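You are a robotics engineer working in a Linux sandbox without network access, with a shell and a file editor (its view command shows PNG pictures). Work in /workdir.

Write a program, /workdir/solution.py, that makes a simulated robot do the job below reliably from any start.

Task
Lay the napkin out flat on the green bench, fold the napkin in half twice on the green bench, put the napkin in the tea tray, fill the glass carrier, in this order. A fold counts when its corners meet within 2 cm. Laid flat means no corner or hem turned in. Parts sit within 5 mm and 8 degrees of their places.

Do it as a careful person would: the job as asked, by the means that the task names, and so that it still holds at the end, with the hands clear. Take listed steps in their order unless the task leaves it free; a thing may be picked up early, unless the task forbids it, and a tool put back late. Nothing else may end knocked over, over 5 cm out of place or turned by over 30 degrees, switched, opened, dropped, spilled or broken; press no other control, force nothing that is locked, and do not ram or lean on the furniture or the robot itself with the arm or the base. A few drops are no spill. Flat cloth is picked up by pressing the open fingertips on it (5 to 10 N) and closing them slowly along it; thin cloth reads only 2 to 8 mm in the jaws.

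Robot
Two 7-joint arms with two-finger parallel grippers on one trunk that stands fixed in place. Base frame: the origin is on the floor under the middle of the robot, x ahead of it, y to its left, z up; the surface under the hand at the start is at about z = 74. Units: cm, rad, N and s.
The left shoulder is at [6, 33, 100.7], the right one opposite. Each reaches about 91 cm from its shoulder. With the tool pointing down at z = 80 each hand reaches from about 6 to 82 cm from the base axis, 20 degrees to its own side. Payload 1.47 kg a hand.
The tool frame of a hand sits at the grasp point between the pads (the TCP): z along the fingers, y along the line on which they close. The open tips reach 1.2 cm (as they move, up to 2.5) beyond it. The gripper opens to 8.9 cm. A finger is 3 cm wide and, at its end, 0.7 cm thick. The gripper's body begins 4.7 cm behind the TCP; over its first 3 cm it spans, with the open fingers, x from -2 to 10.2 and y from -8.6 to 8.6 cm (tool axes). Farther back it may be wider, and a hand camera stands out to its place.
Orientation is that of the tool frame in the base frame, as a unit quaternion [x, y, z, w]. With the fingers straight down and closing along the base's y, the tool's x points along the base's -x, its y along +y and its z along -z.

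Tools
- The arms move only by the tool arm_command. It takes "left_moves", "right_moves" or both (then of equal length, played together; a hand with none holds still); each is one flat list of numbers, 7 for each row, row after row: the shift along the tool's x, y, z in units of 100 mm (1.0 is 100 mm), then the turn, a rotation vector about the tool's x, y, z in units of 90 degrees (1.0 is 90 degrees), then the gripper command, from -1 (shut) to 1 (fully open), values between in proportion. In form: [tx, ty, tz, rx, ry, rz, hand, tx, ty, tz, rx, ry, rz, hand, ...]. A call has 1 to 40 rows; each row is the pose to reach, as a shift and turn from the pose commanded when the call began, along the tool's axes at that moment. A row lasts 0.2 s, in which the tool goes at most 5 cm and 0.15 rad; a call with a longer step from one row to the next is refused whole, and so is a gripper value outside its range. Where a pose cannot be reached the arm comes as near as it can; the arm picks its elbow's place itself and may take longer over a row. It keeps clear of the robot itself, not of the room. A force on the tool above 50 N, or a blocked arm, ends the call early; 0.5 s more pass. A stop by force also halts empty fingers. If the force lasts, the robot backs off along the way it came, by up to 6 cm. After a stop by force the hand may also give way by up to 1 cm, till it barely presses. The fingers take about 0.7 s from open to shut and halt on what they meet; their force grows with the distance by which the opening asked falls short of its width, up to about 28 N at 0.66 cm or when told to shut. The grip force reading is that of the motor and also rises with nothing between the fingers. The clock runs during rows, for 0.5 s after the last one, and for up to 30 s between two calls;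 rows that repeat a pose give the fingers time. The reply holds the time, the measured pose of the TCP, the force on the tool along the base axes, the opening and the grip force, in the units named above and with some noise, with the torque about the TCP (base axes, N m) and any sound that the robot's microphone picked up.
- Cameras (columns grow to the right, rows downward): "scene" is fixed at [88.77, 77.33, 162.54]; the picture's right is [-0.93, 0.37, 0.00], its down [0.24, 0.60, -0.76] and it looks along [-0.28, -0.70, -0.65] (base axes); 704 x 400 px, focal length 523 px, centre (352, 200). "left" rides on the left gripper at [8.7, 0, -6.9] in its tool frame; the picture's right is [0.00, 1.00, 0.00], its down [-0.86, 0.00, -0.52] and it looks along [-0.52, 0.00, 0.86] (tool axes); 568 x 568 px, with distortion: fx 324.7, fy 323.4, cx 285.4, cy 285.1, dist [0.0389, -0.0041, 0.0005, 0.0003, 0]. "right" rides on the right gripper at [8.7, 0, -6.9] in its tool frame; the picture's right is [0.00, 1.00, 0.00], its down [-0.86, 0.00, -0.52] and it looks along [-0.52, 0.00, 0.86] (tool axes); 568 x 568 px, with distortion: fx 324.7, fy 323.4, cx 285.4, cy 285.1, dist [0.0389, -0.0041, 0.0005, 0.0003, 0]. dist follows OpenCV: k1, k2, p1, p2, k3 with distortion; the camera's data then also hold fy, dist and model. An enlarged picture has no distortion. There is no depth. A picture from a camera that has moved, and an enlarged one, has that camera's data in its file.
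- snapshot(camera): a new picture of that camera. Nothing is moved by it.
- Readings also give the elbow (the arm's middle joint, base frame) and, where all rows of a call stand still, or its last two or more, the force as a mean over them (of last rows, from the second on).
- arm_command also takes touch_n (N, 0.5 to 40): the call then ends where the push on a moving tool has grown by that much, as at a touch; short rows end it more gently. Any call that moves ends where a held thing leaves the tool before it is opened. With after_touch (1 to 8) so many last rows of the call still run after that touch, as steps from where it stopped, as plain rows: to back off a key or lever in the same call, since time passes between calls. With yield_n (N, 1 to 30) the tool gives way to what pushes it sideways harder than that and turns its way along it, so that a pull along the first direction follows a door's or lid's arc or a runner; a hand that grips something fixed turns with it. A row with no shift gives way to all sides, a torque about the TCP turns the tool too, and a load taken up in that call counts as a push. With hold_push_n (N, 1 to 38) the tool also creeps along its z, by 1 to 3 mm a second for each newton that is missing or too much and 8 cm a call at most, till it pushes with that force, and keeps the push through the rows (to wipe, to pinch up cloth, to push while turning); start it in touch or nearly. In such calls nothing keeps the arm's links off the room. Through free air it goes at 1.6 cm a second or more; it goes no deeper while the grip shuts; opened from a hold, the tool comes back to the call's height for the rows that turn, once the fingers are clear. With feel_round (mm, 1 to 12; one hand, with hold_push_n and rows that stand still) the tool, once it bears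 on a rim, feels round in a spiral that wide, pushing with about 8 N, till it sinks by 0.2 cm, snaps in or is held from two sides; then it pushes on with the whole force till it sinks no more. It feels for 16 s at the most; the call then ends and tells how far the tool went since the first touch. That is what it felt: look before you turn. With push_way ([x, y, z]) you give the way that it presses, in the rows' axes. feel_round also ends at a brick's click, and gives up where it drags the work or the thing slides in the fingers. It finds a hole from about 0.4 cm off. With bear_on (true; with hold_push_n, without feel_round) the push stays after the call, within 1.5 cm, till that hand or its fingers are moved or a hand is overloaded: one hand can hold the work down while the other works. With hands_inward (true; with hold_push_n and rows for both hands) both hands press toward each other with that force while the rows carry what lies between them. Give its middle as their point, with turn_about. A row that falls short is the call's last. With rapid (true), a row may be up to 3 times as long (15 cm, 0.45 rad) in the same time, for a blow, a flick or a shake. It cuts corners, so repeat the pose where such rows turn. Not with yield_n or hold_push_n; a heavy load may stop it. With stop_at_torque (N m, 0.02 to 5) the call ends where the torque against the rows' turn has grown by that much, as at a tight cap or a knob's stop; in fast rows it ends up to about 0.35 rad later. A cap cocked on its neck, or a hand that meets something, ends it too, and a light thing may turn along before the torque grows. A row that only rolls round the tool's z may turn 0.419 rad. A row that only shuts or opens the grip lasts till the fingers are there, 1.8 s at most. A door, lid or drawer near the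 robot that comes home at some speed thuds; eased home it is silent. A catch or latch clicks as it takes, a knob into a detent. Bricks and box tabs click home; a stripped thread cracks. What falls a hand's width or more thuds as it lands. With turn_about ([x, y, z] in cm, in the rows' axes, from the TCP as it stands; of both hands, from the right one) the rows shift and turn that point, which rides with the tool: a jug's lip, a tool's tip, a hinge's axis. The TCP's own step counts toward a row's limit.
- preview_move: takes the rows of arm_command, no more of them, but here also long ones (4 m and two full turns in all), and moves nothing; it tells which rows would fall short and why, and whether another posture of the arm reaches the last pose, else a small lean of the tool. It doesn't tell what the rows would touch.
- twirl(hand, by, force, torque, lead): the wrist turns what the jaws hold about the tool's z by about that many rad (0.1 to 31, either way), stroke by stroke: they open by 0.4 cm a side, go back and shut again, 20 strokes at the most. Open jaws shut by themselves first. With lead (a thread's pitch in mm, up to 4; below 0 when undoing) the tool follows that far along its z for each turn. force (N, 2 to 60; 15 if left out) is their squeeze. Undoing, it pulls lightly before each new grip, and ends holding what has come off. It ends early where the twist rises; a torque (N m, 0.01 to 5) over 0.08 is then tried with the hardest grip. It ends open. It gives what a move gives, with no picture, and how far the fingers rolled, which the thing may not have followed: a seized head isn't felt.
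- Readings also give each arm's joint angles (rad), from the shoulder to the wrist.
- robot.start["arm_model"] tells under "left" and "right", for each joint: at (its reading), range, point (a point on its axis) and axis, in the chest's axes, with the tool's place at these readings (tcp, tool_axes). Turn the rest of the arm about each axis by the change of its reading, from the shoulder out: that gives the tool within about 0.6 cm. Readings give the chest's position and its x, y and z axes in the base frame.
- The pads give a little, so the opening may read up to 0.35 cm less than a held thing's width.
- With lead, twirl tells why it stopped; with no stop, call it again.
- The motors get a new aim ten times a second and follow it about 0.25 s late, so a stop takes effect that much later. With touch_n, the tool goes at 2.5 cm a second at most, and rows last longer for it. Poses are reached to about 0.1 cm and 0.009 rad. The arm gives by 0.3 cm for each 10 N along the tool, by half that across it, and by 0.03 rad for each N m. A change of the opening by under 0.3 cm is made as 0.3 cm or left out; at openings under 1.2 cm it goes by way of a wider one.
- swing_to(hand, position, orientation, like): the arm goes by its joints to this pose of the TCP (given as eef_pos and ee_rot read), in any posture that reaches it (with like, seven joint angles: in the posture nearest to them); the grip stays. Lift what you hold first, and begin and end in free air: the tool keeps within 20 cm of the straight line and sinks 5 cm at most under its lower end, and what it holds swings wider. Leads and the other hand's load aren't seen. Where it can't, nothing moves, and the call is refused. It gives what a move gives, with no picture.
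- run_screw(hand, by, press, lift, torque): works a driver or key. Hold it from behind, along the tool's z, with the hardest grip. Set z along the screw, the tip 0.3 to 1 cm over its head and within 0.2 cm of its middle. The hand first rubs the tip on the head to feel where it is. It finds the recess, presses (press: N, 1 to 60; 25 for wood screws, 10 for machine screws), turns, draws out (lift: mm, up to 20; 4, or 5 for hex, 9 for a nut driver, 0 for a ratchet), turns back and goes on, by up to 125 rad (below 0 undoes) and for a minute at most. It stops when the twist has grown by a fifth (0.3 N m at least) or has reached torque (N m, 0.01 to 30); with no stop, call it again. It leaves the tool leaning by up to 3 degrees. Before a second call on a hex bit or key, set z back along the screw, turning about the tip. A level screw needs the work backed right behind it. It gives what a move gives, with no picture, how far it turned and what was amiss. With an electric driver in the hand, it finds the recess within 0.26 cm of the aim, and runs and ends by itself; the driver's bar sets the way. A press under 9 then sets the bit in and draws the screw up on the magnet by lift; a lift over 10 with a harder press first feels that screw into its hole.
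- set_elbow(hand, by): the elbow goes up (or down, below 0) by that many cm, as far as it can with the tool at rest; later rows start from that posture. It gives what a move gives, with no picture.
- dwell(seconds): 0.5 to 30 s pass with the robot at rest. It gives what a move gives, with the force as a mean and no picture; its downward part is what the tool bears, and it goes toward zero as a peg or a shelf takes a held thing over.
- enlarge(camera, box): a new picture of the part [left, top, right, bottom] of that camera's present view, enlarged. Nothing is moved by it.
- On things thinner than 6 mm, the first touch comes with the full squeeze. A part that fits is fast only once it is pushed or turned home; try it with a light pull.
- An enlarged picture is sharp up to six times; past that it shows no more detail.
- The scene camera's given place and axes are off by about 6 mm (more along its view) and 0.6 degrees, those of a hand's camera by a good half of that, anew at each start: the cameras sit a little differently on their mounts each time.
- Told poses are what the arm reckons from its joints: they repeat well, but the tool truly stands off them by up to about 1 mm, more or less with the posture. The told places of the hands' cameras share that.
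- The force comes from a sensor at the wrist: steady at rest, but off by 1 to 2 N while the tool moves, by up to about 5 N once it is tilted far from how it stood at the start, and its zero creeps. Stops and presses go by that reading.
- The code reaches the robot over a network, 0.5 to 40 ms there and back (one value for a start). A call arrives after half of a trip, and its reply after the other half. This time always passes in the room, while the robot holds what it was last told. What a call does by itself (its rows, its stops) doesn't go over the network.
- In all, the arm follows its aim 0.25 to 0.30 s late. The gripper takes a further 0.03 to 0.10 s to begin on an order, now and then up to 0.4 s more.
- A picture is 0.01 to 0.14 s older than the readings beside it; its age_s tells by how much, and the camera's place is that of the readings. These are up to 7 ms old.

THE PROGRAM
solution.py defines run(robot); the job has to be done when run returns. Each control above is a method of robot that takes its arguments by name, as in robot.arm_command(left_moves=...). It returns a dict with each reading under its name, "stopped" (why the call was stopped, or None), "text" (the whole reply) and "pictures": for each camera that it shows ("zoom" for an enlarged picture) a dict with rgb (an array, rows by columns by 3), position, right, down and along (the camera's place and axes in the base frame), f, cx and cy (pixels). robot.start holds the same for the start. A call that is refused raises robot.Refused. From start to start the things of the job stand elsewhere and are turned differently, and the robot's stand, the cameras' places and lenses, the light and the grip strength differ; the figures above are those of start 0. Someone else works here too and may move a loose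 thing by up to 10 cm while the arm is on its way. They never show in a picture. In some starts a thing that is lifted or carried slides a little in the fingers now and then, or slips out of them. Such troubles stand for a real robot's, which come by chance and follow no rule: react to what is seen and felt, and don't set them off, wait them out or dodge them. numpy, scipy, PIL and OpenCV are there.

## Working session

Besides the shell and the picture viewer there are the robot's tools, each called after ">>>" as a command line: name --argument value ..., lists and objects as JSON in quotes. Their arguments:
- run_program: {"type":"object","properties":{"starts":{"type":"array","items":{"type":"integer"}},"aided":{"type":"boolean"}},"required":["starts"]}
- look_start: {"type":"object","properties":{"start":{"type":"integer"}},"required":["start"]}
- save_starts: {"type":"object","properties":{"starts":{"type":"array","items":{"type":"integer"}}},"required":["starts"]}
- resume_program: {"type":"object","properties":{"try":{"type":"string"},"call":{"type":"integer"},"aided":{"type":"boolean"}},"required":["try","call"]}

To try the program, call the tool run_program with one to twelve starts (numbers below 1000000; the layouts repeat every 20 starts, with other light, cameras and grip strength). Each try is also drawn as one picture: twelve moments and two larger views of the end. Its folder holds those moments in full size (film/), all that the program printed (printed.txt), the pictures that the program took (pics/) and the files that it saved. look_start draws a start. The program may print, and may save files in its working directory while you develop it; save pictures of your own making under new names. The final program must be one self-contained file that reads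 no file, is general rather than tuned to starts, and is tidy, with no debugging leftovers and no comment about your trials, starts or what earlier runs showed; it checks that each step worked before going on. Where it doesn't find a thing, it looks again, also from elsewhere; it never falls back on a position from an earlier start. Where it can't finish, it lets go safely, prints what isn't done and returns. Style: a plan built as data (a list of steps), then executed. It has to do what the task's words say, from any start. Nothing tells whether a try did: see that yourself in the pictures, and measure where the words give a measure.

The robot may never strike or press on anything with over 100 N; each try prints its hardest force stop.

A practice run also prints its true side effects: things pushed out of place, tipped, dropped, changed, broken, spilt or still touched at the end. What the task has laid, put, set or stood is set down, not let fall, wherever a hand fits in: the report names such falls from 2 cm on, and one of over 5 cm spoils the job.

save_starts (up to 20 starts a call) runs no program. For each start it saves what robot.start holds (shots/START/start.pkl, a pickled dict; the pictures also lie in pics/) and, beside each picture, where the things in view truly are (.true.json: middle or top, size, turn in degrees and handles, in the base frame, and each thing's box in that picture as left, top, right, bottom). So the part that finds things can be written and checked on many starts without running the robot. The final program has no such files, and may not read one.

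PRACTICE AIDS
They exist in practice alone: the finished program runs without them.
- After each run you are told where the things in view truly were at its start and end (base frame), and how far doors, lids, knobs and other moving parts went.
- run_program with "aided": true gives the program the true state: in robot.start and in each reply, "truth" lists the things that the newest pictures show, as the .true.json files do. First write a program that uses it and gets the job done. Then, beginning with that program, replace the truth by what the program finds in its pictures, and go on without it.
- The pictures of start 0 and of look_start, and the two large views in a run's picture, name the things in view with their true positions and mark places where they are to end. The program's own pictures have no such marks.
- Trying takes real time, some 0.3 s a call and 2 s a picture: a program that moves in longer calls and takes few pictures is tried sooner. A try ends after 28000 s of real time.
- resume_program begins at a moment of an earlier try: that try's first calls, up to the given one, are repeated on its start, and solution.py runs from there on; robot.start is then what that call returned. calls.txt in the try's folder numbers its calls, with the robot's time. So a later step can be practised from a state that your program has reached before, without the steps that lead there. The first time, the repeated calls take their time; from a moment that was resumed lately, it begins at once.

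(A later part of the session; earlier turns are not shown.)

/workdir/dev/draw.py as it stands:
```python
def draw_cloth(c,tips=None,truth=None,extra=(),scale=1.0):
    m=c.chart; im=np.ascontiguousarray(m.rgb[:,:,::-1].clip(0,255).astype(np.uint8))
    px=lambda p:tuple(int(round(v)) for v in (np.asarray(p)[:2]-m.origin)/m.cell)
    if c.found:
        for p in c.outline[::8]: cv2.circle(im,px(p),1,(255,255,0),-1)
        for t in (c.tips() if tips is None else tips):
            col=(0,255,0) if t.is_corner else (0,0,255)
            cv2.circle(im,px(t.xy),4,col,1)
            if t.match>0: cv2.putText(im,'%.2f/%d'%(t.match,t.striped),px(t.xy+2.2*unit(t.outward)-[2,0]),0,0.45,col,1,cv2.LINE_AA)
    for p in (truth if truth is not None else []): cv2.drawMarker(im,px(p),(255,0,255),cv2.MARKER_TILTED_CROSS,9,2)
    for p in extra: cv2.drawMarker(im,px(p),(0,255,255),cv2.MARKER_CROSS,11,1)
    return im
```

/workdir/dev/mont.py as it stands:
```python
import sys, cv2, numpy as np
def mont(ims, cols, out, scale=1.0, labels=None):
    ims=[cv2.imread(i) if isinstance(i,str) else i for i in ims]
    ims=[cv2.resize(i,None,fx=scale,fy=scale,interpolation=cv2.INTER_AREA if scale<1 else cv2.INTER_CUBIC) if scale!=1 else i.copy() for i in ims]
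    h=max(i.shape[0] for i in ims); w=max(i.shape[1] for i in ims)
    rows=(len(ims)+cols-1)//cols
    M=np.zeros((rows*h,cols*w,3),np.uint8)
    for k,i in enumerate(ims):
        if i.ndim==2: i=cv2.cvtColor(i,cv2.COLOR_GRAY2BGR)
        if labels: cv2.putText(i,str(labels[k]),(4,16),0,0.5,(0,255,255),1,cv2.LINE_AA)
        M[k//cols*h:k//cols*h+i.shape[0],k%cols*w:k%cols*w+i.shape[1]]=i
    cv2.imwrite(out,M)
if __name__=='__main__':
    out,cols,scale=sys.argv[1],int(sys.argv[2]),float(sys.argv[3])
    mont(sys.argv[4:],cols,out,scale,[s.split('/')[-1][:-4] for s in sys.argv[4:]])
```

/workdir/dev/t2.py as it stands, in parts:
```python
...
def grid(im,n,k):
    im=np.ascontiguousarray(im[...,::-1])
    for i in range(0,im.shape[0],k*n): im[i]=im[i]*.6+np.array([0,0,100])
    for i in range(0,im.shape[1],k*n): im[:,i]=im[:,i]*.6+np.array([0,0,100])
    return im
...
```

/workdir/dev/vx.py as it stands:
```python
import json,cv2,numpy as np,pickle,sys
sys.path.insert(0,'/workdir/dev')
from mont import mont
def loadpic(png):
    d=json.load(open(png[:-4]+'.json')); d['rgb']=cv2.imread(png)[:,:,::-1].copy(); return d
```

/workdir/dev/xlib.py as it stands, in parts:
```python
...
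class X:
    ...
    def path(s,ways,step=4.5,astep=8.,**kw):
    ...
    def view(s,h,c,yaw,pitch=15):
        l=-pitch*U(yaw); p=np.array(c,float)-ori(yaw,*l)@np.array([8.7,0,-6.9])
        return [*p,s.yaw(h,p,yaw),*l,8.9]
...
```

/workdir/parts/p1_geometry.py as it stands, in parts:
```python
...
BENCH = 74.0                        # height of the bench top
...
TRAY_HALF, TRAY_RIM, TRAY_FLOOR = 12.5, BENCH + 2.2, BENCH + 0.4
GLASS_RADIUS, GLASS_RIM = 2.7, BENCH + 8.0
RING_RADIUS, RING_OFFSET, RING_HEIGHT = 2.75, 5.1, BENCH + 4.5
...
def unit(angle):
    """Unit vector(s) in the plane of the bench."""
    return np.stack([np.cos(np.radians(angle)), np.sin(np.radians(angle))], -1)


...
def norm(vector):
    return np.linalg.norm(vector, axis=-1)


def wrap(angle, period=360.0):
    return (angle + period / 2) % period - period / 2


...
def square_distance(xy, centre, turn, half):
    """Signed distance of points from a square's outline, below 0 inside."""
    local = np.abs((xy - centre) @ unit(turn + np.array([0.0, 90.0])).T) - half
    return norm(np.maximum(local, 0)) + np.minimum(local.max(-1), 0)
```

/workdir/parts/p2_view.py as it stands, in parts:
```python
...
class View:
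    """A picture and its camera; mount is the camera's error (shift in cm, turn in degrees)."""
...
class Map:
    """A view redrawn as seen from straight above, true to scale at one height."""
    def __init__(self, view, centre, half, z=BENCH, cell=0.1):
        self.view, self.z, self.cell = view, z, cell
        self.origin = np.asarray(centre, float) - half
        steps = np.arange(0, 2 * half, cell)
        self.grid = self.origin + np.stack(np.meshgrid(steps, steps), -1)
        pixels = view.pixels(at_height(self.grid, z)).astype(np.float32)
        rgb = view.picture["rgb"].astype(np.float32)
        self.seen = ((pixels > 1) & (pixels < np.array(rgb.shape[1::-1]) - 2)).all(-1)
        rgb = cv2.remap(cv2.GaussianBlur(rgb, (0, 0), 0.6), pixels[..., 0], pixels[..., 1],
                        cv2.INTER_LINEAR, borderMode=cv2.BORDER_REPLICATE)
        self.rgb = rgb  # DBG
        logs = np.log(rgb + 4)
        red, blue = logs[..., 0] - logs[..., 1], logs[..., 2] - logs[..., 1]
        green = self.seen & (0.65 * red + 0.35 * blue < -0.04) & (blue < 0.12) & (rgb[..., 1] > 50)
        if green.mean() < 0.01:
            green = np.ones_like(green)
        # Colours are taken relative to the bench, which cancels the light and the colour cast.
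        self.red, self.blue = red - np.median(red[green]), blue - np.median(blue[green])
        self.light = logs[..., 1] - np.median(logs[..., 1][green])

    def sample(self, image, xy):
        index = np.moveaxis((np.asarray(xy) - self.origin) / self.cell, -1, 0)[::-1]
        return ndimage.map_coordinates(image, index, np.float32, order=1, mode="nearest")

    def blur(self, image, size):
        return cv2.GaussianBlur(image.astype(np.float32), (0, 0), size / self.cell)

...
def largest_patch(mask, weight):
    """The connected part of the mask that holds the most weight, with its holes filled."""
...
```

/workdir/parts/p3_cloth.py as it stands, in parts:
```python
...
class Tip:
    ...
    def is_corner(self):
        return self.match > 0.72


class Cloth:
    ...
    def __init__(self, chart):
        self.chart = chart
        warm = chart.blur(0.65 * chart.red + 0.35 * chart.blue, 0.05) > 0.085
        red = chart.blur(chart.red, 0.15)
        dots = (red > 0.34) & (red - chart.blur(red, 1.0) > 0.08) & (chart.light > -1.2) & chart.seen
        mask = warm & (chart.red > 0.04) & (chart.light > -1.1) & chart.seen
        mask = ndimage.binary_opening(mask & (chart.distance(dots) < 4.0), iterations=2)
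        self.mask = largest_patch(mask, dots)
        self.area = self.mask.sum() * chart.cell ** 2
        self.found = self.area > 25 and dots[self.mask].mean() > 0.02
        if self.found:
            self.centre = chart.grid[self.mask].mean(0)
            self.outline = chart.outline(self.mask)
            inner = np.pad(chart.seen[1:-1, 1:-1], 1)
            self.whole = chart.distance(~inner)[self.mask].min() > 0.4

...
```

View /workdir/viz/a.png

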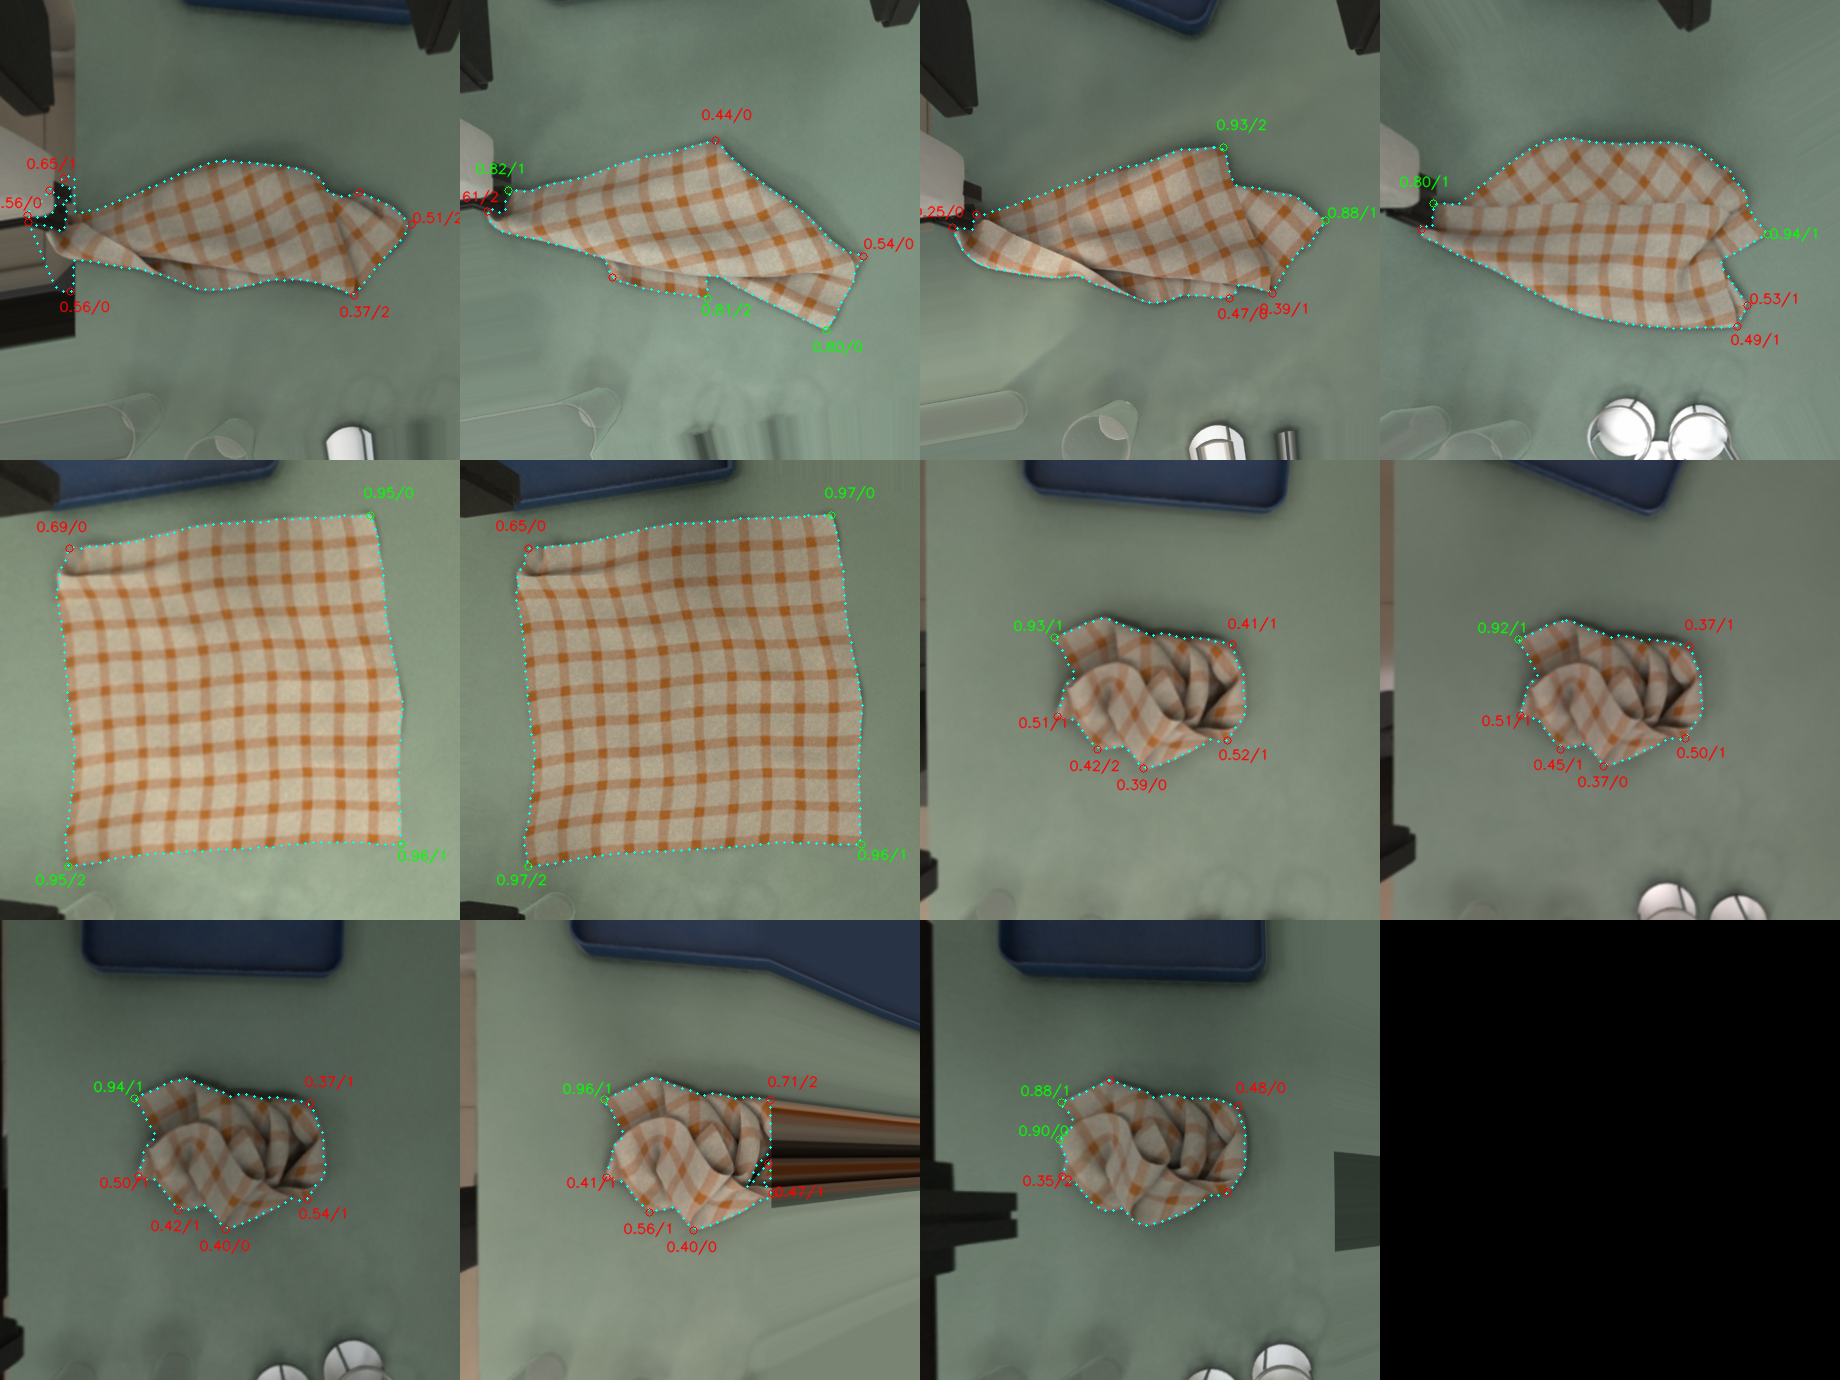

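```bash
cd /workdir && sed -i 's/self.match > 0.72/self.match > 0.78/' parts/p3_cloth.py && cat > /tmp/c.py <<'EOF'
import sys,glob,time; sys.path.insert(0,'/workdir/dev')
from vx import *
for f in ('parts/p1_geometry','parts/p2_view','parts/p3_cloth','dev/draw'): exec(open('/workdir/'+f+'.py').read())
ims=[]
g=lambda a,lo,hi:np.clip((a-lo)/(hi-lo)*255,0,255).astype(np.uint8)
for s,k in ((21,1),(31,0),(26,2)):
    S=pickle.load(open(f'/workdir/runs/009_start{s}/survey.pkl','rb'))
    G=np.array([t['centre'][:2] for t in S['truth'] if t['name']=='chai glass'])
    m=Map(View(S['pics'][k][2]),G.mean(0)+[5,0],17,z=82,cell=0.07)
    ims+=[m.rgb[:,:,::-1].clip(0,255).astype(np.uint8),g(m.blur(m.light,0.05)-m.blur(m.light,0.3),-0.06,0.06),g(m.blur(0.65*m.red+0.35*m.blue,0.1),-0.03,0.15)]
mont(ims,3,'/workdir/viz/a.png')
EOF
python3 /tmp/c.py
```

```text
(no output)
```

View /workdir/viz/a.png

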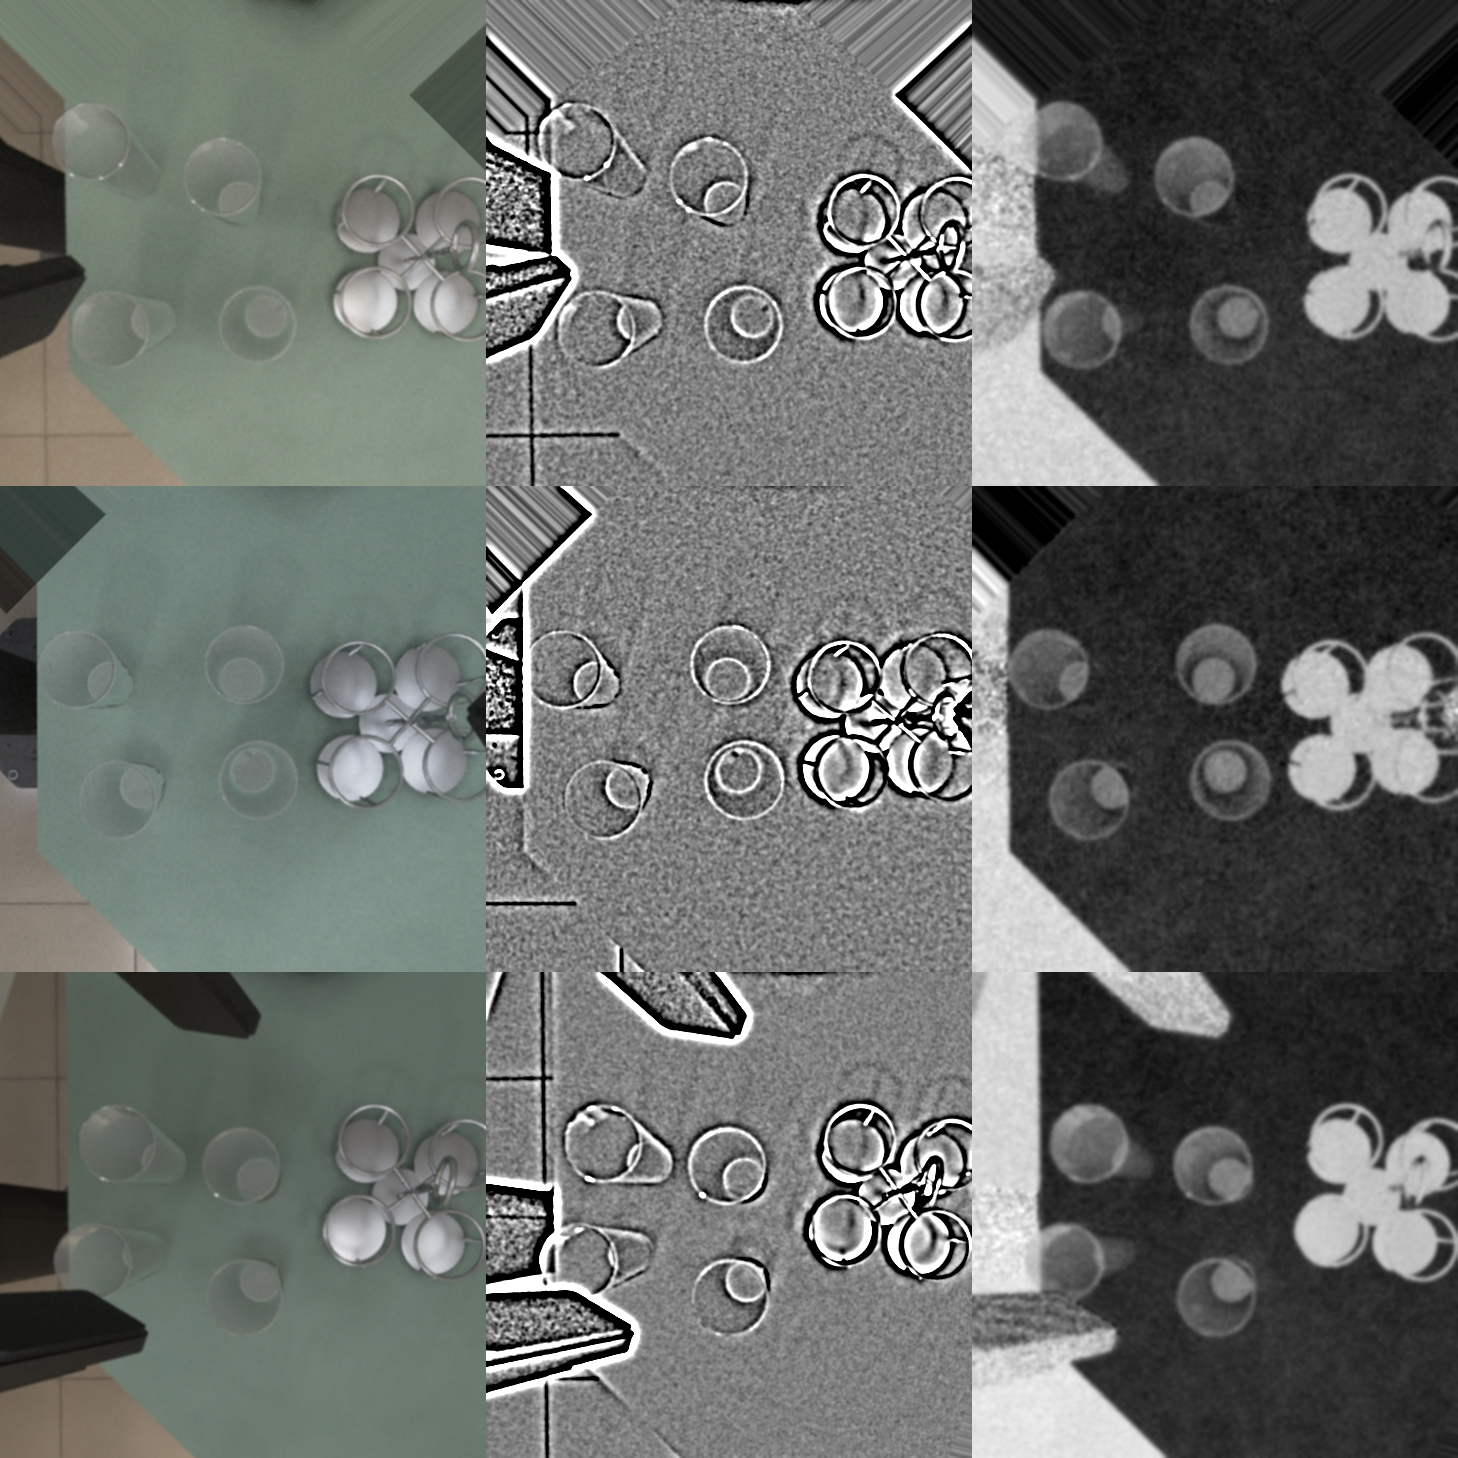

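```bash
cd /workdir && python3 - <<'EOF'
p='parts/p2_view.py'; s=open(p).read()
s=s.replace("""        self.light = logs""","""        self.pale = 0.65 * self.red + 0.35 * self.blue      # the same in sun and in shade
        self.light = logs""")
s=s.replace("""    def blur(self""","""    def lifted(self, xy, z):
        \"\"\"Where points at height z show in this map, and by what factor they are enlarged.\"\"\"
        eye = self.view.place
        scale = (eye[2] - self.z) / (eye[2] - z)
        return eye[:2] + (xy - eye[:2]) * scale, scale

    def blur(self""")
open(p,'w').write(s)
p='parts/p3_cloth.py'; s=open(p).read()
s=s.replace("chart.blur(0.65 * chart.red + 0.35 * chart.blue, 0.05)","chart.blur(chart.pale, 0.05)")
open(p,'w').write(s)
EOF
cat > parts/p4_things.py <<'EOF'
# ---------------------------------------------------------------- tray, glasses and carrier in a picture
def edge_points(chart, mask, beside):
    """Points on the edge of a mask, only where it borders on the mask `beside`."""
    edge = mask & ~ndimage.binary_erosion(mask) | ~mask & ndimage.binary_dilation(mask)
    return chart.grid[edge & (chart.distance(beside) < 0.35) & (chart.distance(~chart.seen) > 0.5)]


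def bare_bench(chart):
    return ((chart.blur(chart.pale, 0.1) < 0.1) & (chart.blur(chart.blue, 0.1) < 0.15)
            & (chart.light > -0.9) & chart.seen)


def fit_outline(distance, points, guesses):
    """The pose (x, y, turn) that puts most points on an outline, and their share."""
    guess = min(guesses, key=lambda pose: np.minimum(np.abs(distance(pose, points[::5])), 1).sum())
    for slack in (0.4, 0.08):
        guess = optimize.least_squares(distance, guess, args=(points,), loss="cauchy",
                                       f_scale=slack, x_scale=(1, 1, 8), max_nfev=30).x
    return guess, np.mean(np.abs(distance(guess, points)) < 0.2)


def find_tray(view, near, half=40.0):
    """The tray's pose (x, y, turn), or None."""
    def blue_patch(chart):
        mask = (chart.blur(chart.blue - chart.red, 0.1) > 0.36) & chart.seen
        mask = ndimage.binary_opening(mask, iterations=2)
        return largest_patch(mask, mask)

    def distance(pose, points):
        foot, scale = chart.lifted(pose[:2], BENCH)
        return np.minimum(square_distance(points, pose[:2], pose[2], TRAY_HALF),
                          square_distance(points, foot, pose[2], (TRAY_HALF - 0.2) * scale))

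    chart = Map(view, near, half, TRAY_RIM, cell=0.25)
    mask = blue_patch(chart)
    if mask.sum() * chart.cell ** 2 < 150:
        return None
    chart = Map(view, chart.grid[mask].mean(0), 24, TRAY_RIM)
    mask = blue_patch(chart)
    points = edge_points(chart, mask, bare_bench(chart))
    if len(points) < 900:
        return None
    centre, _, turn = cv2.minAreaRect(chart.grid[mask].astype(np.float32))
    pose, share = fit_outline(distance, points, [np.array([*centre, turn])])
    pose[2] = wrap(pose[2], 90)
    return pose if share > 0.6 else None


def rim_contrast(chart, pale, centres):
    """How much paler it is just inside than just outside a glass's rim round these centres."""
    ways = unit(np.arange(0, 360, 6))
    inside, outside = (chart.sample(pale, centres[..., None, :] + (GLASS_RADIUS + side) * ways)
                       for side in (-0.15, 0.15))
    return np.tanh((inside - outside) / 0.03).mean(-1)


def find_glasses(view, near, half=25.0):
    """The places of the glasses that stand on the bench, the clearest first."""
    chart = Map(view, near, half, GLASS_RIM)
    pale = chart.blur(chart.pale, 0.1)
    radius = norm(np.stack(np.mgrid[-34:35, -34:35], -1)) * chart.cell - GLASS_RADIUS
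    inside, outside = ((np.abs(radius - side) < 0.2).astype(np.float32) for side in (-0.25, 0.25))
    response = cv2.filter2D(np.clip(pale, -0.03, 0.07), -1,
                            inside / inside.sum() - outside / outside.sum())
    solid = chart.blur((pale > 0.135) | ~chart.seen, 1.3)
    peaks = (response == ndimage.maximum_filter(response, 41)) & (response > 0.008) & (solid < 0.4)
    shifts = np.stack(np.mgrid[-6:7, -6:7], -1).reshape(-1, 2)
    found = []
    for centre in chart.grid[peaks]:
        for step in (0.06, 0.015):
            contrast = rim_contrast(chart, pale, centre + step * shifts)
            centre = centre + step * shifts[contrast.argmax()]
        if contrast.max() > 0.3:
            found.append((contrast.max(), centre))
        find_glasses.scores.append((contrast.max(), centre))  # DBG
    return [centre for _, centre in sorted(found, key=lambda entry: -entry[0])]
find_glasses.scores = []  # DBG


def ring_places(carrier):
    return carrier[:2] + RING_OFFSET * unit(carrier[2] + np.array([45.0, 135.0, 225.0, 315.0]))


def find_carrier(view, near, half=25.0):
    """The carrier's pose (x, y, turn), or None."""
    def steel_in(chart):
        return ((chart.blur(chart.pale, 0.05) > 0.105) & (chart.blur(chart.red, 0.15) < 0.23)
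                & (np.abs(chart.blur(chart.blue, 0.15) - 0.17) < 0.2) & (chart.light > -1.0) & chart.seen)

    def distance(pose, points):
        places = ring_places(pose)
        rings, scale = chart.lifted(places, RING_HEIGHT)
        to_rings = np.abs(norm(points[:, None] - rings) - RING_RADIUS * scale) - WIRE * scale
        to_floors = norm(points[:, None] - places) - FLOOR_RADIUS
        return np.minimum(to_rings, to_floors).min(1)

    chart = Map(view, near, half, cell=0.2)
    density = cv2.blur(steel_in(chart).astype(np.float32), (65, 65), borderType=cv2.BORDER_CONSTANT)
    if density.max() < 0.3:
        return None
    centre = chart.grid[np.unravel_index(density.argmax(), density.shape)]
    chart = Map(view, centre, 15, BENCH + 0.2, cell=0.08)
    points = edge_points(chart, steel_in(chart), bare_bench(chart))
    points = points[norm(points - centre) < 11.5]
    if len(points) < 400:
        return None
    guesses = [np.array([*(centre + shift), turn]) for turn in range(0, 90, 10)
               for shift in itertools.product(np.arange(-3, 3.1, 0.75), repeat=2)]
    pose, share = fit_outline(distance, points, guesses)
    pose[2] = wrap(pose[2], 90)
    find_carrier.last = (chart, points, share)  # DBG
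    return pose if share > 0.4 else None


EOF
sed -i 's/^HANDLE_TOP = .*/WIRE, FLOOR_RADIUS, HANDLE_TOP = 0.15, 2.7, BENCH + 13.3/' parts/p1_geometry.py
cat > dev/load.py <<'EOF'
import sys,glob,time; sys.path.insert(0,'/workdir/dev')
from vx import *
for f in sorted(glob.glob('/workdir/parts/p[1-4]*.py'))+['/workdir/dev/draw.py']: exec(compile(open(f).read(),f,'exec'))
np.set_printoptions(precision=2,suppress=True,linewidth=200)
EOF
cat > /tmp/c.py <<'EOF'
exec(open('/workdir/dev/load.py').read())
ims=[]
for s in (21,26,28,29,31,32,34,36):
    S=pickle.load(open(f'/workdir/runs/009_start{s}/survey.pkl','rb'))
    G=np.array([t['centre'][:2] for t in S['truth'] if t['name']=='chai glass'])
    C=[t for t in S['truth'] if t['name']=='glass carrier'][0]; C=np.array([*C['centre'][:2],wrap(C['yaw'],90)])
    Tr=[t for t in S['truth'] if t['name']=='tea tray' and 'centre' in t][0]; Tr=np.array([*Tr['centre'][:2],wrap(Tr['yaw'],90)])
    for k in range(4):
        v=View(S['pics'][k][2]); find_glasses.scores=[]; t0=time.time()
        g=find_glasses(v,G.mean(0)); t1=time.time(); c=find_carrier(v,G.mean(0)+[10,0]); t2=time.time()
        print(s,k,' '.join('%.2f%s'%(a,(b-G[norm(G-b).argmin()]) if norm(G-b).min()<1 else '!') for a,b in find_glasses.scores),'| car',None if c is None else c-C,'%.2f'%find_carrier.last[2],'%.2f %.2f'%(t1-t0,t2-t1))
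        if k==1:
            m,pts,_=find_carrier.last; im=np.ascontiguousarray(m.rgb[:,:,::-1].clip(0,255).astype(np.uint8))
            for p in pts: im[int((p[1]-m.origin[1])/m.cell+.5),int((p[0]-m.origin[0])/m.cell+.5)]=(0,0,255)
            ims.append(im)
    for k in range(4,7):
        t=find_tray(View(S['pics'][k][2]),[48,-50]); print('   tray',None if t is None else t-Tr)
mont(ims,4,'/workdir/viz/a.png',1.2)
EOF
python3 /tmp/c.py
```

```text
21 0 0.77[-0.2   0.32] 0.75[-0.18  0.3 ] 0.29! 0.43! 0.53! 0.26! 0.31! 0.40! 0.24! 0.61! 0.68[-0.18  0.23] 0.67[-0.13  0.28] 0.22! 0.18! 0.20! 0.13! | car [-23.91  14.26  -3.37] 0.49 0.07 0.08
21 1 0.42[-0.1   0.08] 0.76[-0.18  0.05] 0.63! 0.67! 0.30! 0.29! 0.69! 0.62! 0.66[-0.1  -0.06] 0.72[0.02 0.04] 0.21! 0.23! 0.31! 0.35! 0.03! | car None 0.49 0.06 0.01
21 2 0.27! 0.30! 0.46! 0.23! 0.43[0.3  0.04] 0.08! 0.80[ 0.16 -0.05] 0.81! 0.64! 0.27! 0.32! 0.79! 0.64! 0.61[ 0.19 -0.16] 0.40[ 0.37 -0.09] 0.26! 0.22! | car None 0.49 0.06 0.01
21 3 0.29! 0.22! 0.27! 0.32! 0.31! 0.30! 0.51[0.34 0.2 ] 0.09! 0.66[0.3  0.14] 0.68! 0.62! 0.24! 0.24! 0.20! 0.55! 0.65! 0.64[0.32 0.05] 0.72[0.44 0.09] 0.20! | car None 0.49 0.06 0.01
   tray [-0.37 -0.64 -0.17]
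   tray [-0.13 -0.63 -0.16]
   tray [-0.19 -0.27  0.05]
26 0 0.42! 0.82[0.03 0.28] 0.55! 0.77[-0.01  0.12] 0.19! 0.22! 0.47! 0.29! 0.50! 0.78[0.12 0.12] 0.25! 0.72[-0.    0.05] 0.21! 0.21! 0.21! 0.22! | car [-0.11 -0.   -0.67] 0.61 0.06 0.15
26 1 0.83[0.05 0.22] 0.61! 0.46! 0.82[0.   0.09] 0.23! 0.74! 0.64! 0.64[0.17 0.12] 0.74[ 0.03 -0.01] 0.22! 0.21! 0.35! | car [-0.11 -0.03 -0.77] 0.53 0.05 0.18
26 2 0.17! 0.26! 0.17! 0.43! 0.27! 0.77! 0.85[0.12 0.29] 0.68! 0.79[0.09 0.15] 0.25! 0.77! 0.68! 0.27! 0.37[0.39 0.14] 0.68[0.11 0.06] 0.22! 0.20! | car [ 0.01 -0.02 -0.71] 0.64 0.05 0.16
26 3 0.25! 0.17! 0.39! 0.29! 0.25! 0.21! 0.20! 0.75! 0.82[0.06 0.39] 0.22! 0.65! 0.72[0.02 0.28] 0.20! 0.77! 0.60! 0.19! 0.53[0.25 0.27] 0.71[0.   0.16] 0.22! | car [-0.19  0.25 -0.69] 0.65 0.06 0.15
   tray None
   tray [-0.72  0.07 -0.21]
   tray None
28 0 0.73[-0.37  0.17] 0.78[-0.25  0.09] 0.56! 0.25! 0.43! 0.29! 0.55! 0.29! 0.37! 0.66[-0.45  0.01] 0.67[-0.23  0.06] 0.28! 0.24! 0.21! 0.23! | car [-0.46  0.05 -0.27] 0.53 0.05 0.17
28 1 0.79[ 0.05 -0.14] 0.47[ 0.22 -0.19] 0.33! 0.46! 0.32! 0.53! 0.51! 0.20! 0.69[-0.01 -0.21] 0.45[ 0.2  -0.17] 0.31! 0.22! 0.30! | car [ 0.03 -0.2  -0.33] 0.54 0.06 0.22
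28 2 0.34! 0.28! 0.23! 0.40! 0.34! 0.82[0.34 0.02] 0.43[ 0.59 -0.01] 0.60! 0.76! 0.23! 0.42! 0.74! 0.37! 0.58[ 0.29 -0.11] 0.27! 0.21! 0.20! | car [ 0.31 -0.05 -0.4 ] 0.60 0.06 0.19
28 3 0.25! 0.21! 0.30! 0.43! 0.32! 0.26! 0.71[0.2  0.42] 0.63! 0.51[0.36 0.36] 0.72! 0.27! 0.46! 0.22! 0.19! 0.58! 0.56[0.09 0.29] 0.45[0.36 0.32] 0.21! | car [ 0.12  0.43 -0.18] 0.60 0.05 0.15
   tray [ 0.51  0.04 -0.52]
   tray [-0.45  0.26 -0.48]
   tray [-1.   -1.   -0.44]
29 0 0.57! 0.50[0.04 0.25] 0.88[-0.2   0.14] 0.44! 0.58! 0.29! 0.60! 0.85[-0.2  0. ] 0.28! 0.79[-0.11  0.02] 0.23! 0.24! 0.21! 0.02! 0.07! | car [-24.26  15.61 -36.79] 0.42 0.05 0.09
29 1 0.34[0.54 0.39] 0.63! 0.21! 0.90[0.11 0.23] 0.51! 0.50! 0.70! 0.29! 0.86[0.18 0.14] 0.57! 0.19! 0.84[0.28 0.16] 0.21! 0.31! 0.23! 0.27! 0.29! 0.04! 0.13! | car None 0.42 0.06 0.01
29 2 0.29! 0.26! 0.20! 0.35! 0.27! 0.63! 0.21[0.68 0.61] 0.87[0.18 0.45] 0.63! 0.75! 0.40! 0.65! 0.73[0.24 0.29] 0.17! 0.58[0.39 0.35] 0.22! | car None 0.42 0.05 0.01
29 3 0.30! 0.42! 0.28! 0.63! 0.35[0.27 0.59] 0.83[-0.09  0.48] 0.65! 0.76! 0.30! 0.65! 0.71[-0.09  0.35] 0.21! 0.77[-0.01  0.38] | car None 0.42 0.05 0.01
   tray [-0.03 -0.44 -0.13]
   tray [ 0.16 -0.09  0.05]
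   tray [ 0.11 -0.21 -0.05]
31 0 0.67[ 0.22 -0.07] 0.60[ 0.1  -0.03] 0.59! 0.36! 0.28! 0.31! 0.39! 0.49! 0.38! 0.57[ 0.2  -0.01] 0.22! 0.55[ 0.11 -0.01] 0.27! 0.25! 0.28! 0.21! | car [-23.71  15.32   3.89] 0.48 0.05 0.07
31 1 0.64[ 0.2  -0.07] 0.40[0.12 0.01] 0.44! 0.56! 0.25! 0.67! 0.63! 0.50[0.23 0.06] 0.65[0.09 0.05] 0.31! 0.24! 0.22! 0.33! | car None 0.33 0.05 0.36
31 2 0.29! 0.25! 0.36! 0.19! 0.23! 0.58[ 0.09 -0.04] 0.37[0.01 0.07] 0.62! 0.80! 0.59! 0.79! 0.40! 0.42[0.12 0.07] 0.12! 0.48[0.05 0.02] 0.28! 0.23! 0.22! | car [ 0.37  0.04 -0.7 ] 0.48 0.06 0.27
31 3 0.22! 0.35! 0.31! 0.28! 0.35! 0.26! 0.41[0.13 0.  ] 0.61! 0.42[-0.02  0.03] 0.71! 0.64! 0.23! 0.57! 0.42[0.09 0.03] 0.08! 0.59[0.02 0.05] 0.22! 0.22! | car [ 0.28 -0.01 -0.55] 0.45 0.05 0.22
   tray [-0.13 -0.56 -0.55]
   tray [-0.24 -0.02 -0.42]
   tray [ 0.13  0.27 -0.63]
32 0 0.53! 0.81[0.42 0.18] 0.82[0.31 0.18] 0.45! 0.22! 0.55! 0.32! 0.62! 0.21! 0.75[0.36 0.  ] 0.60[0.49 0.02] 0.20! 0.24! 0.15! 0.04! 0.13! | car None 0.36 0.07 0.08
32 1 0.25! 0.63! 0.81[0.19 0.33] 0.83[0.08 0.3 ] 0.44! 0.20! 0.69! 0.58! 0.18! 0.74[0.17 0.14] 0.35[0.37 0.2 ] 0.19! 0.32! 0.09! | car [0.04 0.27 0.19] 0.55 0.05 0.16
32 2 0.19! 0.40! 0.31! 0.25! 0.69! 0.82[0.16 0.1 ] 0.24! 0.82[0.02 0.08] 0.72! 0.75! 0.24! 0.69! 0.38! 0.69[ 0.11 -0.11] 0.25! 0.23! | car [ 0.06 -0.03  0.32] 0.56 0.05 0.15
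32 3 0.15! 0.18! 0.36! 0.29! 0.27! 0.66! 0.24! 0.80[ 0.34 -0.15] 0.73[ 0.16 -0.15] 0.64! 0.22! 0.77! 0.22! 0.66! 0.16! 0.70[ 0.21 -0.38] 0.28[ 0.41 -0.4 ] | car [ 0.23 -0.15  0.22] 0.67 0.06 0.12
   tray [-0.34  0.54  0.03]
   tray [ 0.78  0.12 -0.1 ]
   tray [ 0.27 -0.54  0.16]
34 0 0.64[ 0.02 -0.13] 0.61[ 0.05 -0.14] 0.54! 0.45! 0.46! 0.35! 0.19! 0.40! 0.39! 0.43! 0.52[ 0.06 -0.13] 0.51[ 0.05 -0.1 ] 0.21! 0.22! -0.02! 0.09! 0.00! | car [-25.15  13.84  15.05] 0.56 0.06 0.08
34 1 0.67[-0.07  0.05] 0.66[-0.02  0.04] 0.43! 0.44! 0.30! 0.64! 0.50! 0.48[0.03 0.07] 0.63[-0.    0.14] 0.18! 0.27! 0.21! 0.27! 0.05! | car [-23.61  15.77  13.93] 0.48 0.05 0.07
34 2 0.20! 0.40! 0.66[-0.3   0.11] 0.61[-0.25  0.1 ] 0.58! 0.73! 0.23! 0.38! 0.64! 0.62! 0.45[-0.19  0.13] 0.48[-0.12  0.15] 0.19! | car [0.06 0.14 0.28] 0.56 0.05 0.17
34 3 0.24! 0.34! 0.31! 0.69[-0.38  0.04] 0.52[-0.34  0.04] 0.69! 0.62! 0.71! 0.20! 0.60! 0.52[-0.34  0.05] 0.64[-0.3   0.05] 0.23! | car [-0.08  0.07  0.45] 0.61 0.05 0.15
   tray [ 0.07  0.25 -0.28]
   tray [-0.31 -0.29 -0.21]
   tray [-0.01 -0.98 -0.15]
36 0 0.10! 0.60! 0.78[0.7  0.52] 0.20! 0.79[0.59 0.5 ] 0.36! 0.23! 0.42! 0.38! 0.39! 0.22! 0.71[0.71 0.49] 0.68[0.6  0.37] 0.22! 0.15! 0.23! | car [-27.4   17.02  32.3 ] 0.47 0.06 0.07
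36 1 0.55! 0.81! 0.55! 0.36! 0.07! 0.34! 0.65! 0.63! 0.77[-0.53  0.79] 0.74[-0.7  0.7] 0.20! 0.19! 0.21! | car [-0.7   0.8  -0.35] 0.53 0.06 0.21
36 2 0.40! 0.21! 0.67! 0.48[-0.9  -0.01] 0.79! 0.78! 0.21! 0.24! 0.64! 0.78! 0.37! 0.34[-0.8 -0.1] 0.61[-0.98 -0.16] 0.21! | car [-0.98 -0.12 -0.62] 0.59 0.05 0.17
36 3 0.37! 0.31! 0.22! 0.29! 0.09! 0.59! 0.67! 0.55[-0.3  -0.72] 0.69[-0.43 -0.71] 0.25! 0.60! 0.64! 0.17! 0.70[-0.32 -0.74] 0.58[-0.43 -0.87] 0.19! | car [-0.53 -0.74 -0.11] 0.60 0.06 0.14
   tray [-0.54 -1.01 -0.24]
   tray [-0.15  0.26 -0.24]
   tray [ 0.64  0.08 -0.2 ]
```

View /workdir/viz/a.png

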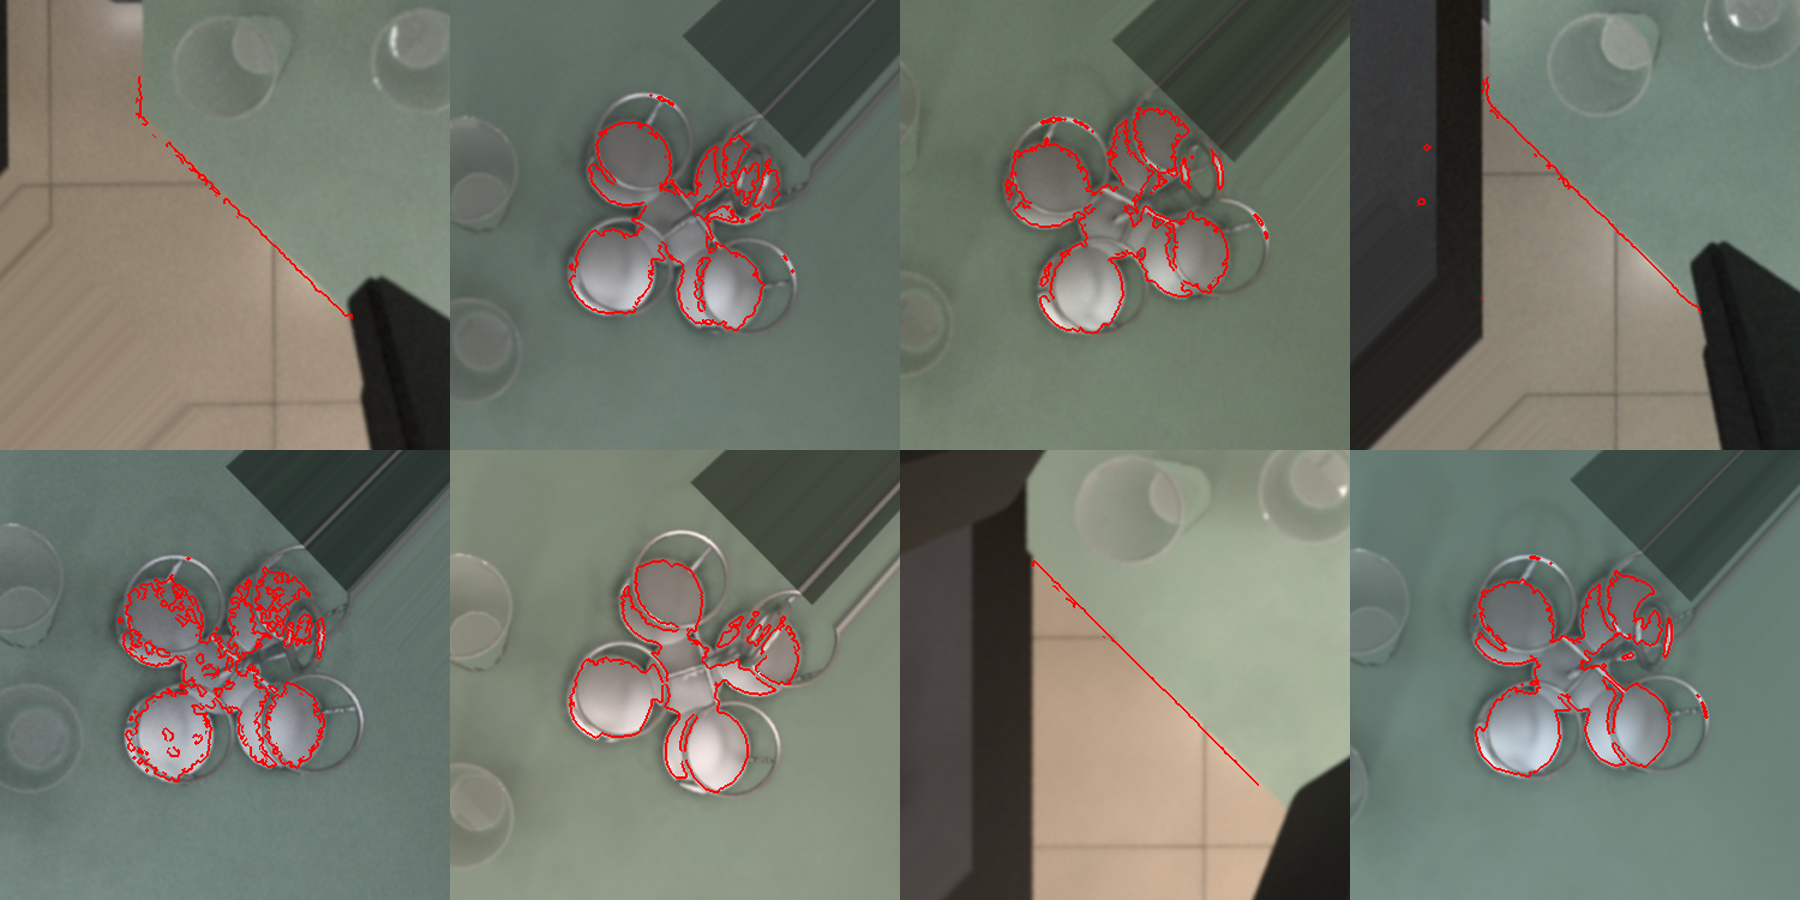

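```bash
cd /workdir && cat > /tmp/d.py <<'EOF'
exec(open('/workdir/dev/load.py').read())
for s in (21,26,28,29,31,32,34,36):
    S=pickle.load(open(f'/workdir/runs/009_start{s}/survey.pkl','rb'))
    G=np.array([t['centre'][:2] for t in S['truth'] if t['name']=='chai glass'])
    C=[t for t in S['truth'] if t['name']=='glass carrier'][0]; C=np.array([*C['centre'][:2],wrap(C['yaw'],90)])
    n=[t for t in S['truth'] if t['name']=='napkin'][0]['centre']
    m=Map(View(S['pics'][1][2]),G.mean(0),28)
    def st(k): return ' '.join('%s%s'%(nm,np.percentile(m.blur(a,.15)[k&m.seen],[10,50,90])) for nm,a in (('r',m.red),('b',m.blue),('p',m.pale)))
    print(s,'steel',st(norm(m.grid[:,:,None]-ring_places(C)).min(-1)<1.2),'| floor',st((m.grid[...,0]<n[0]-23)&(m.grid[...,1]>n[1]+40)&(m.light>-.5)),'| bench',st((m.grid[...,0]>n[0]-10)&(m.grid[...,1]>n[1]+43)&(m.light>-.5)))
EOF
python3 /tmp/d.py
```

```text
21 steel r[0.1  0.11 0.12] b[0.08 0.1  0.11] p[0.1  0.1  0.11] | floor r[0.08 0.21 0.21] b[-0.05 -0.04  0.02] p[0.07 0.12 0.12] | bench r[-0.01  0.    0.01] b[-0.    0.    0.01] p[-0.    0.    0.01]
26 steel r[0.11 0.12 0.13] b[0.07 0.09 0.11] p[0.1  0.11 0.11] | floor r[0.07 0.23 0.24] b[-0.07 -0.06  0.07] p[0.06 0.13 0.13] | bench r[-0.    0.    0.01] b[-0.01 -0.    0.01] p[-0.    0.    0.01]
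28 steel r[0.1  0.11 0.12] b[0.08 0.09 0.12] p[0.1  0.11 0.11] | floor r[0.07 0.11 0.12] b[0.02 0.06 0.08] p[0.05 0.09 0.11] | bench r[-0.    0.    0.01] b[-0.01 -0.    0.01] p[-0.    0.    0.01]
29 steel r[0.08 0.1  0.12] b[0.07 0.1  0.13] p[0.09 0.1  0.1 ] | floor r[0.07 0.11 0.12] b[0.02 0.07 0.08] p[0.05 0.1  0.1 ] | bench r[-0.01 -0.    0.01] b[-0.01 -0.    0.01] p[-0.01 -0.    0.01]
31 steel r[0.11 0.12 0.12] b[0.08 0.09 0.1 ] p[0.1  0.11 0.11] | floor r[0.2  0.21 0.22] b[-0.05 -0.04 -0.03] p[0.12 0.12 0.13] | bench r[-0.01  0.    0.01] b[-0.01 -0.    0.01] p[-0.01  0.    0.01]
32 steel r[0.11 0.12 0.13] b[0.06 0.09 0.11] p[0.09 0.11 0.11] | floor r[0.08 0.2  0.21] b[-0.05 -0.03  0.05] p[0.06 0.12 0.12] | bench r[-0.    0.    0.01] b[-0.01  0.    0.  ] p[-0.    0.    0.01]Traceback (most recent call last):
  File "/tmp/d.py", line 9, in <module>
    print(s,'steel',st(norm(m.grid[:,:,None]-ring_places(C)).min(-1)<1.2),'| floor',st((m.grid[...,0]<n[0]-23)&(m.grid[...,1]>n[1]+40)&(m.light>-.5)),'| bench',st((m.grid[...,0]>n[0]-10)&(m.grid[...,1]>n[1]+43)&(m.light>-.5)))
                                                                                    ~~^^^^^^^^^^^^^^^^^^^^^^^^^^^^^^^^^^^^^^^^^^^^^^^^^^^^^^^^^^^^^^^
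  File "/tmp/d.py", line 8, in st
    def st(k): return ' '.join('%s%s'%(nm,np.percentile(m.blur(a,.15)[k&m.seen],[10,50,90])) for nm,a in (('r',m.red),('b',m.blue),('p',m.pale)))
                      ~~~~~~~~^^^^^^^^^^^^^^^^^^^^^^^^^^^^^^^^^^^^^^^^^^^^^^^^^^^^^^^^^^^^^^^^^^^^^^^^^^^^^^^^^^^^^^^^^^^^^^^^^^^^^^^^^^^^^^^^^^^
  File "/tmp/d.py", line 8, in <genexpr>
    def st(k): return ' '.join('%s%s'%(nm,np.percentile(m.blur(a,.15)[k&m.seen],[10,50,90])) for nm,a in (('r',m.red),('b',m.blue),('p',m.pale)))
                                          ~~~~~~~~~~~~~^^^^^^^^^^^^^^^^^^^^^^^^^^^^^^^^^^^^
    return _quantile_unchecked(
        a, q, axis, out, overwrite_input, method, keepdims, weights)
    return _ureduce(a,
                    func=_quantile_ureduce_func,
    ...<5 lines>...
                    overwrite_input=overwrite_input,
                    method=method)
    r = func(a, **kwargs)
    result = _quantile(arr,
                       quantiles=q,
    ...<2 lines>...
                       out=out,
                       weights=wgt)
    slices_having_nans = np.isnan(arr[-1, ...])
                                  ~~~^^^^^^^^^
IndexError: index -1 is out of bounds for axis 0 with size 0
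```

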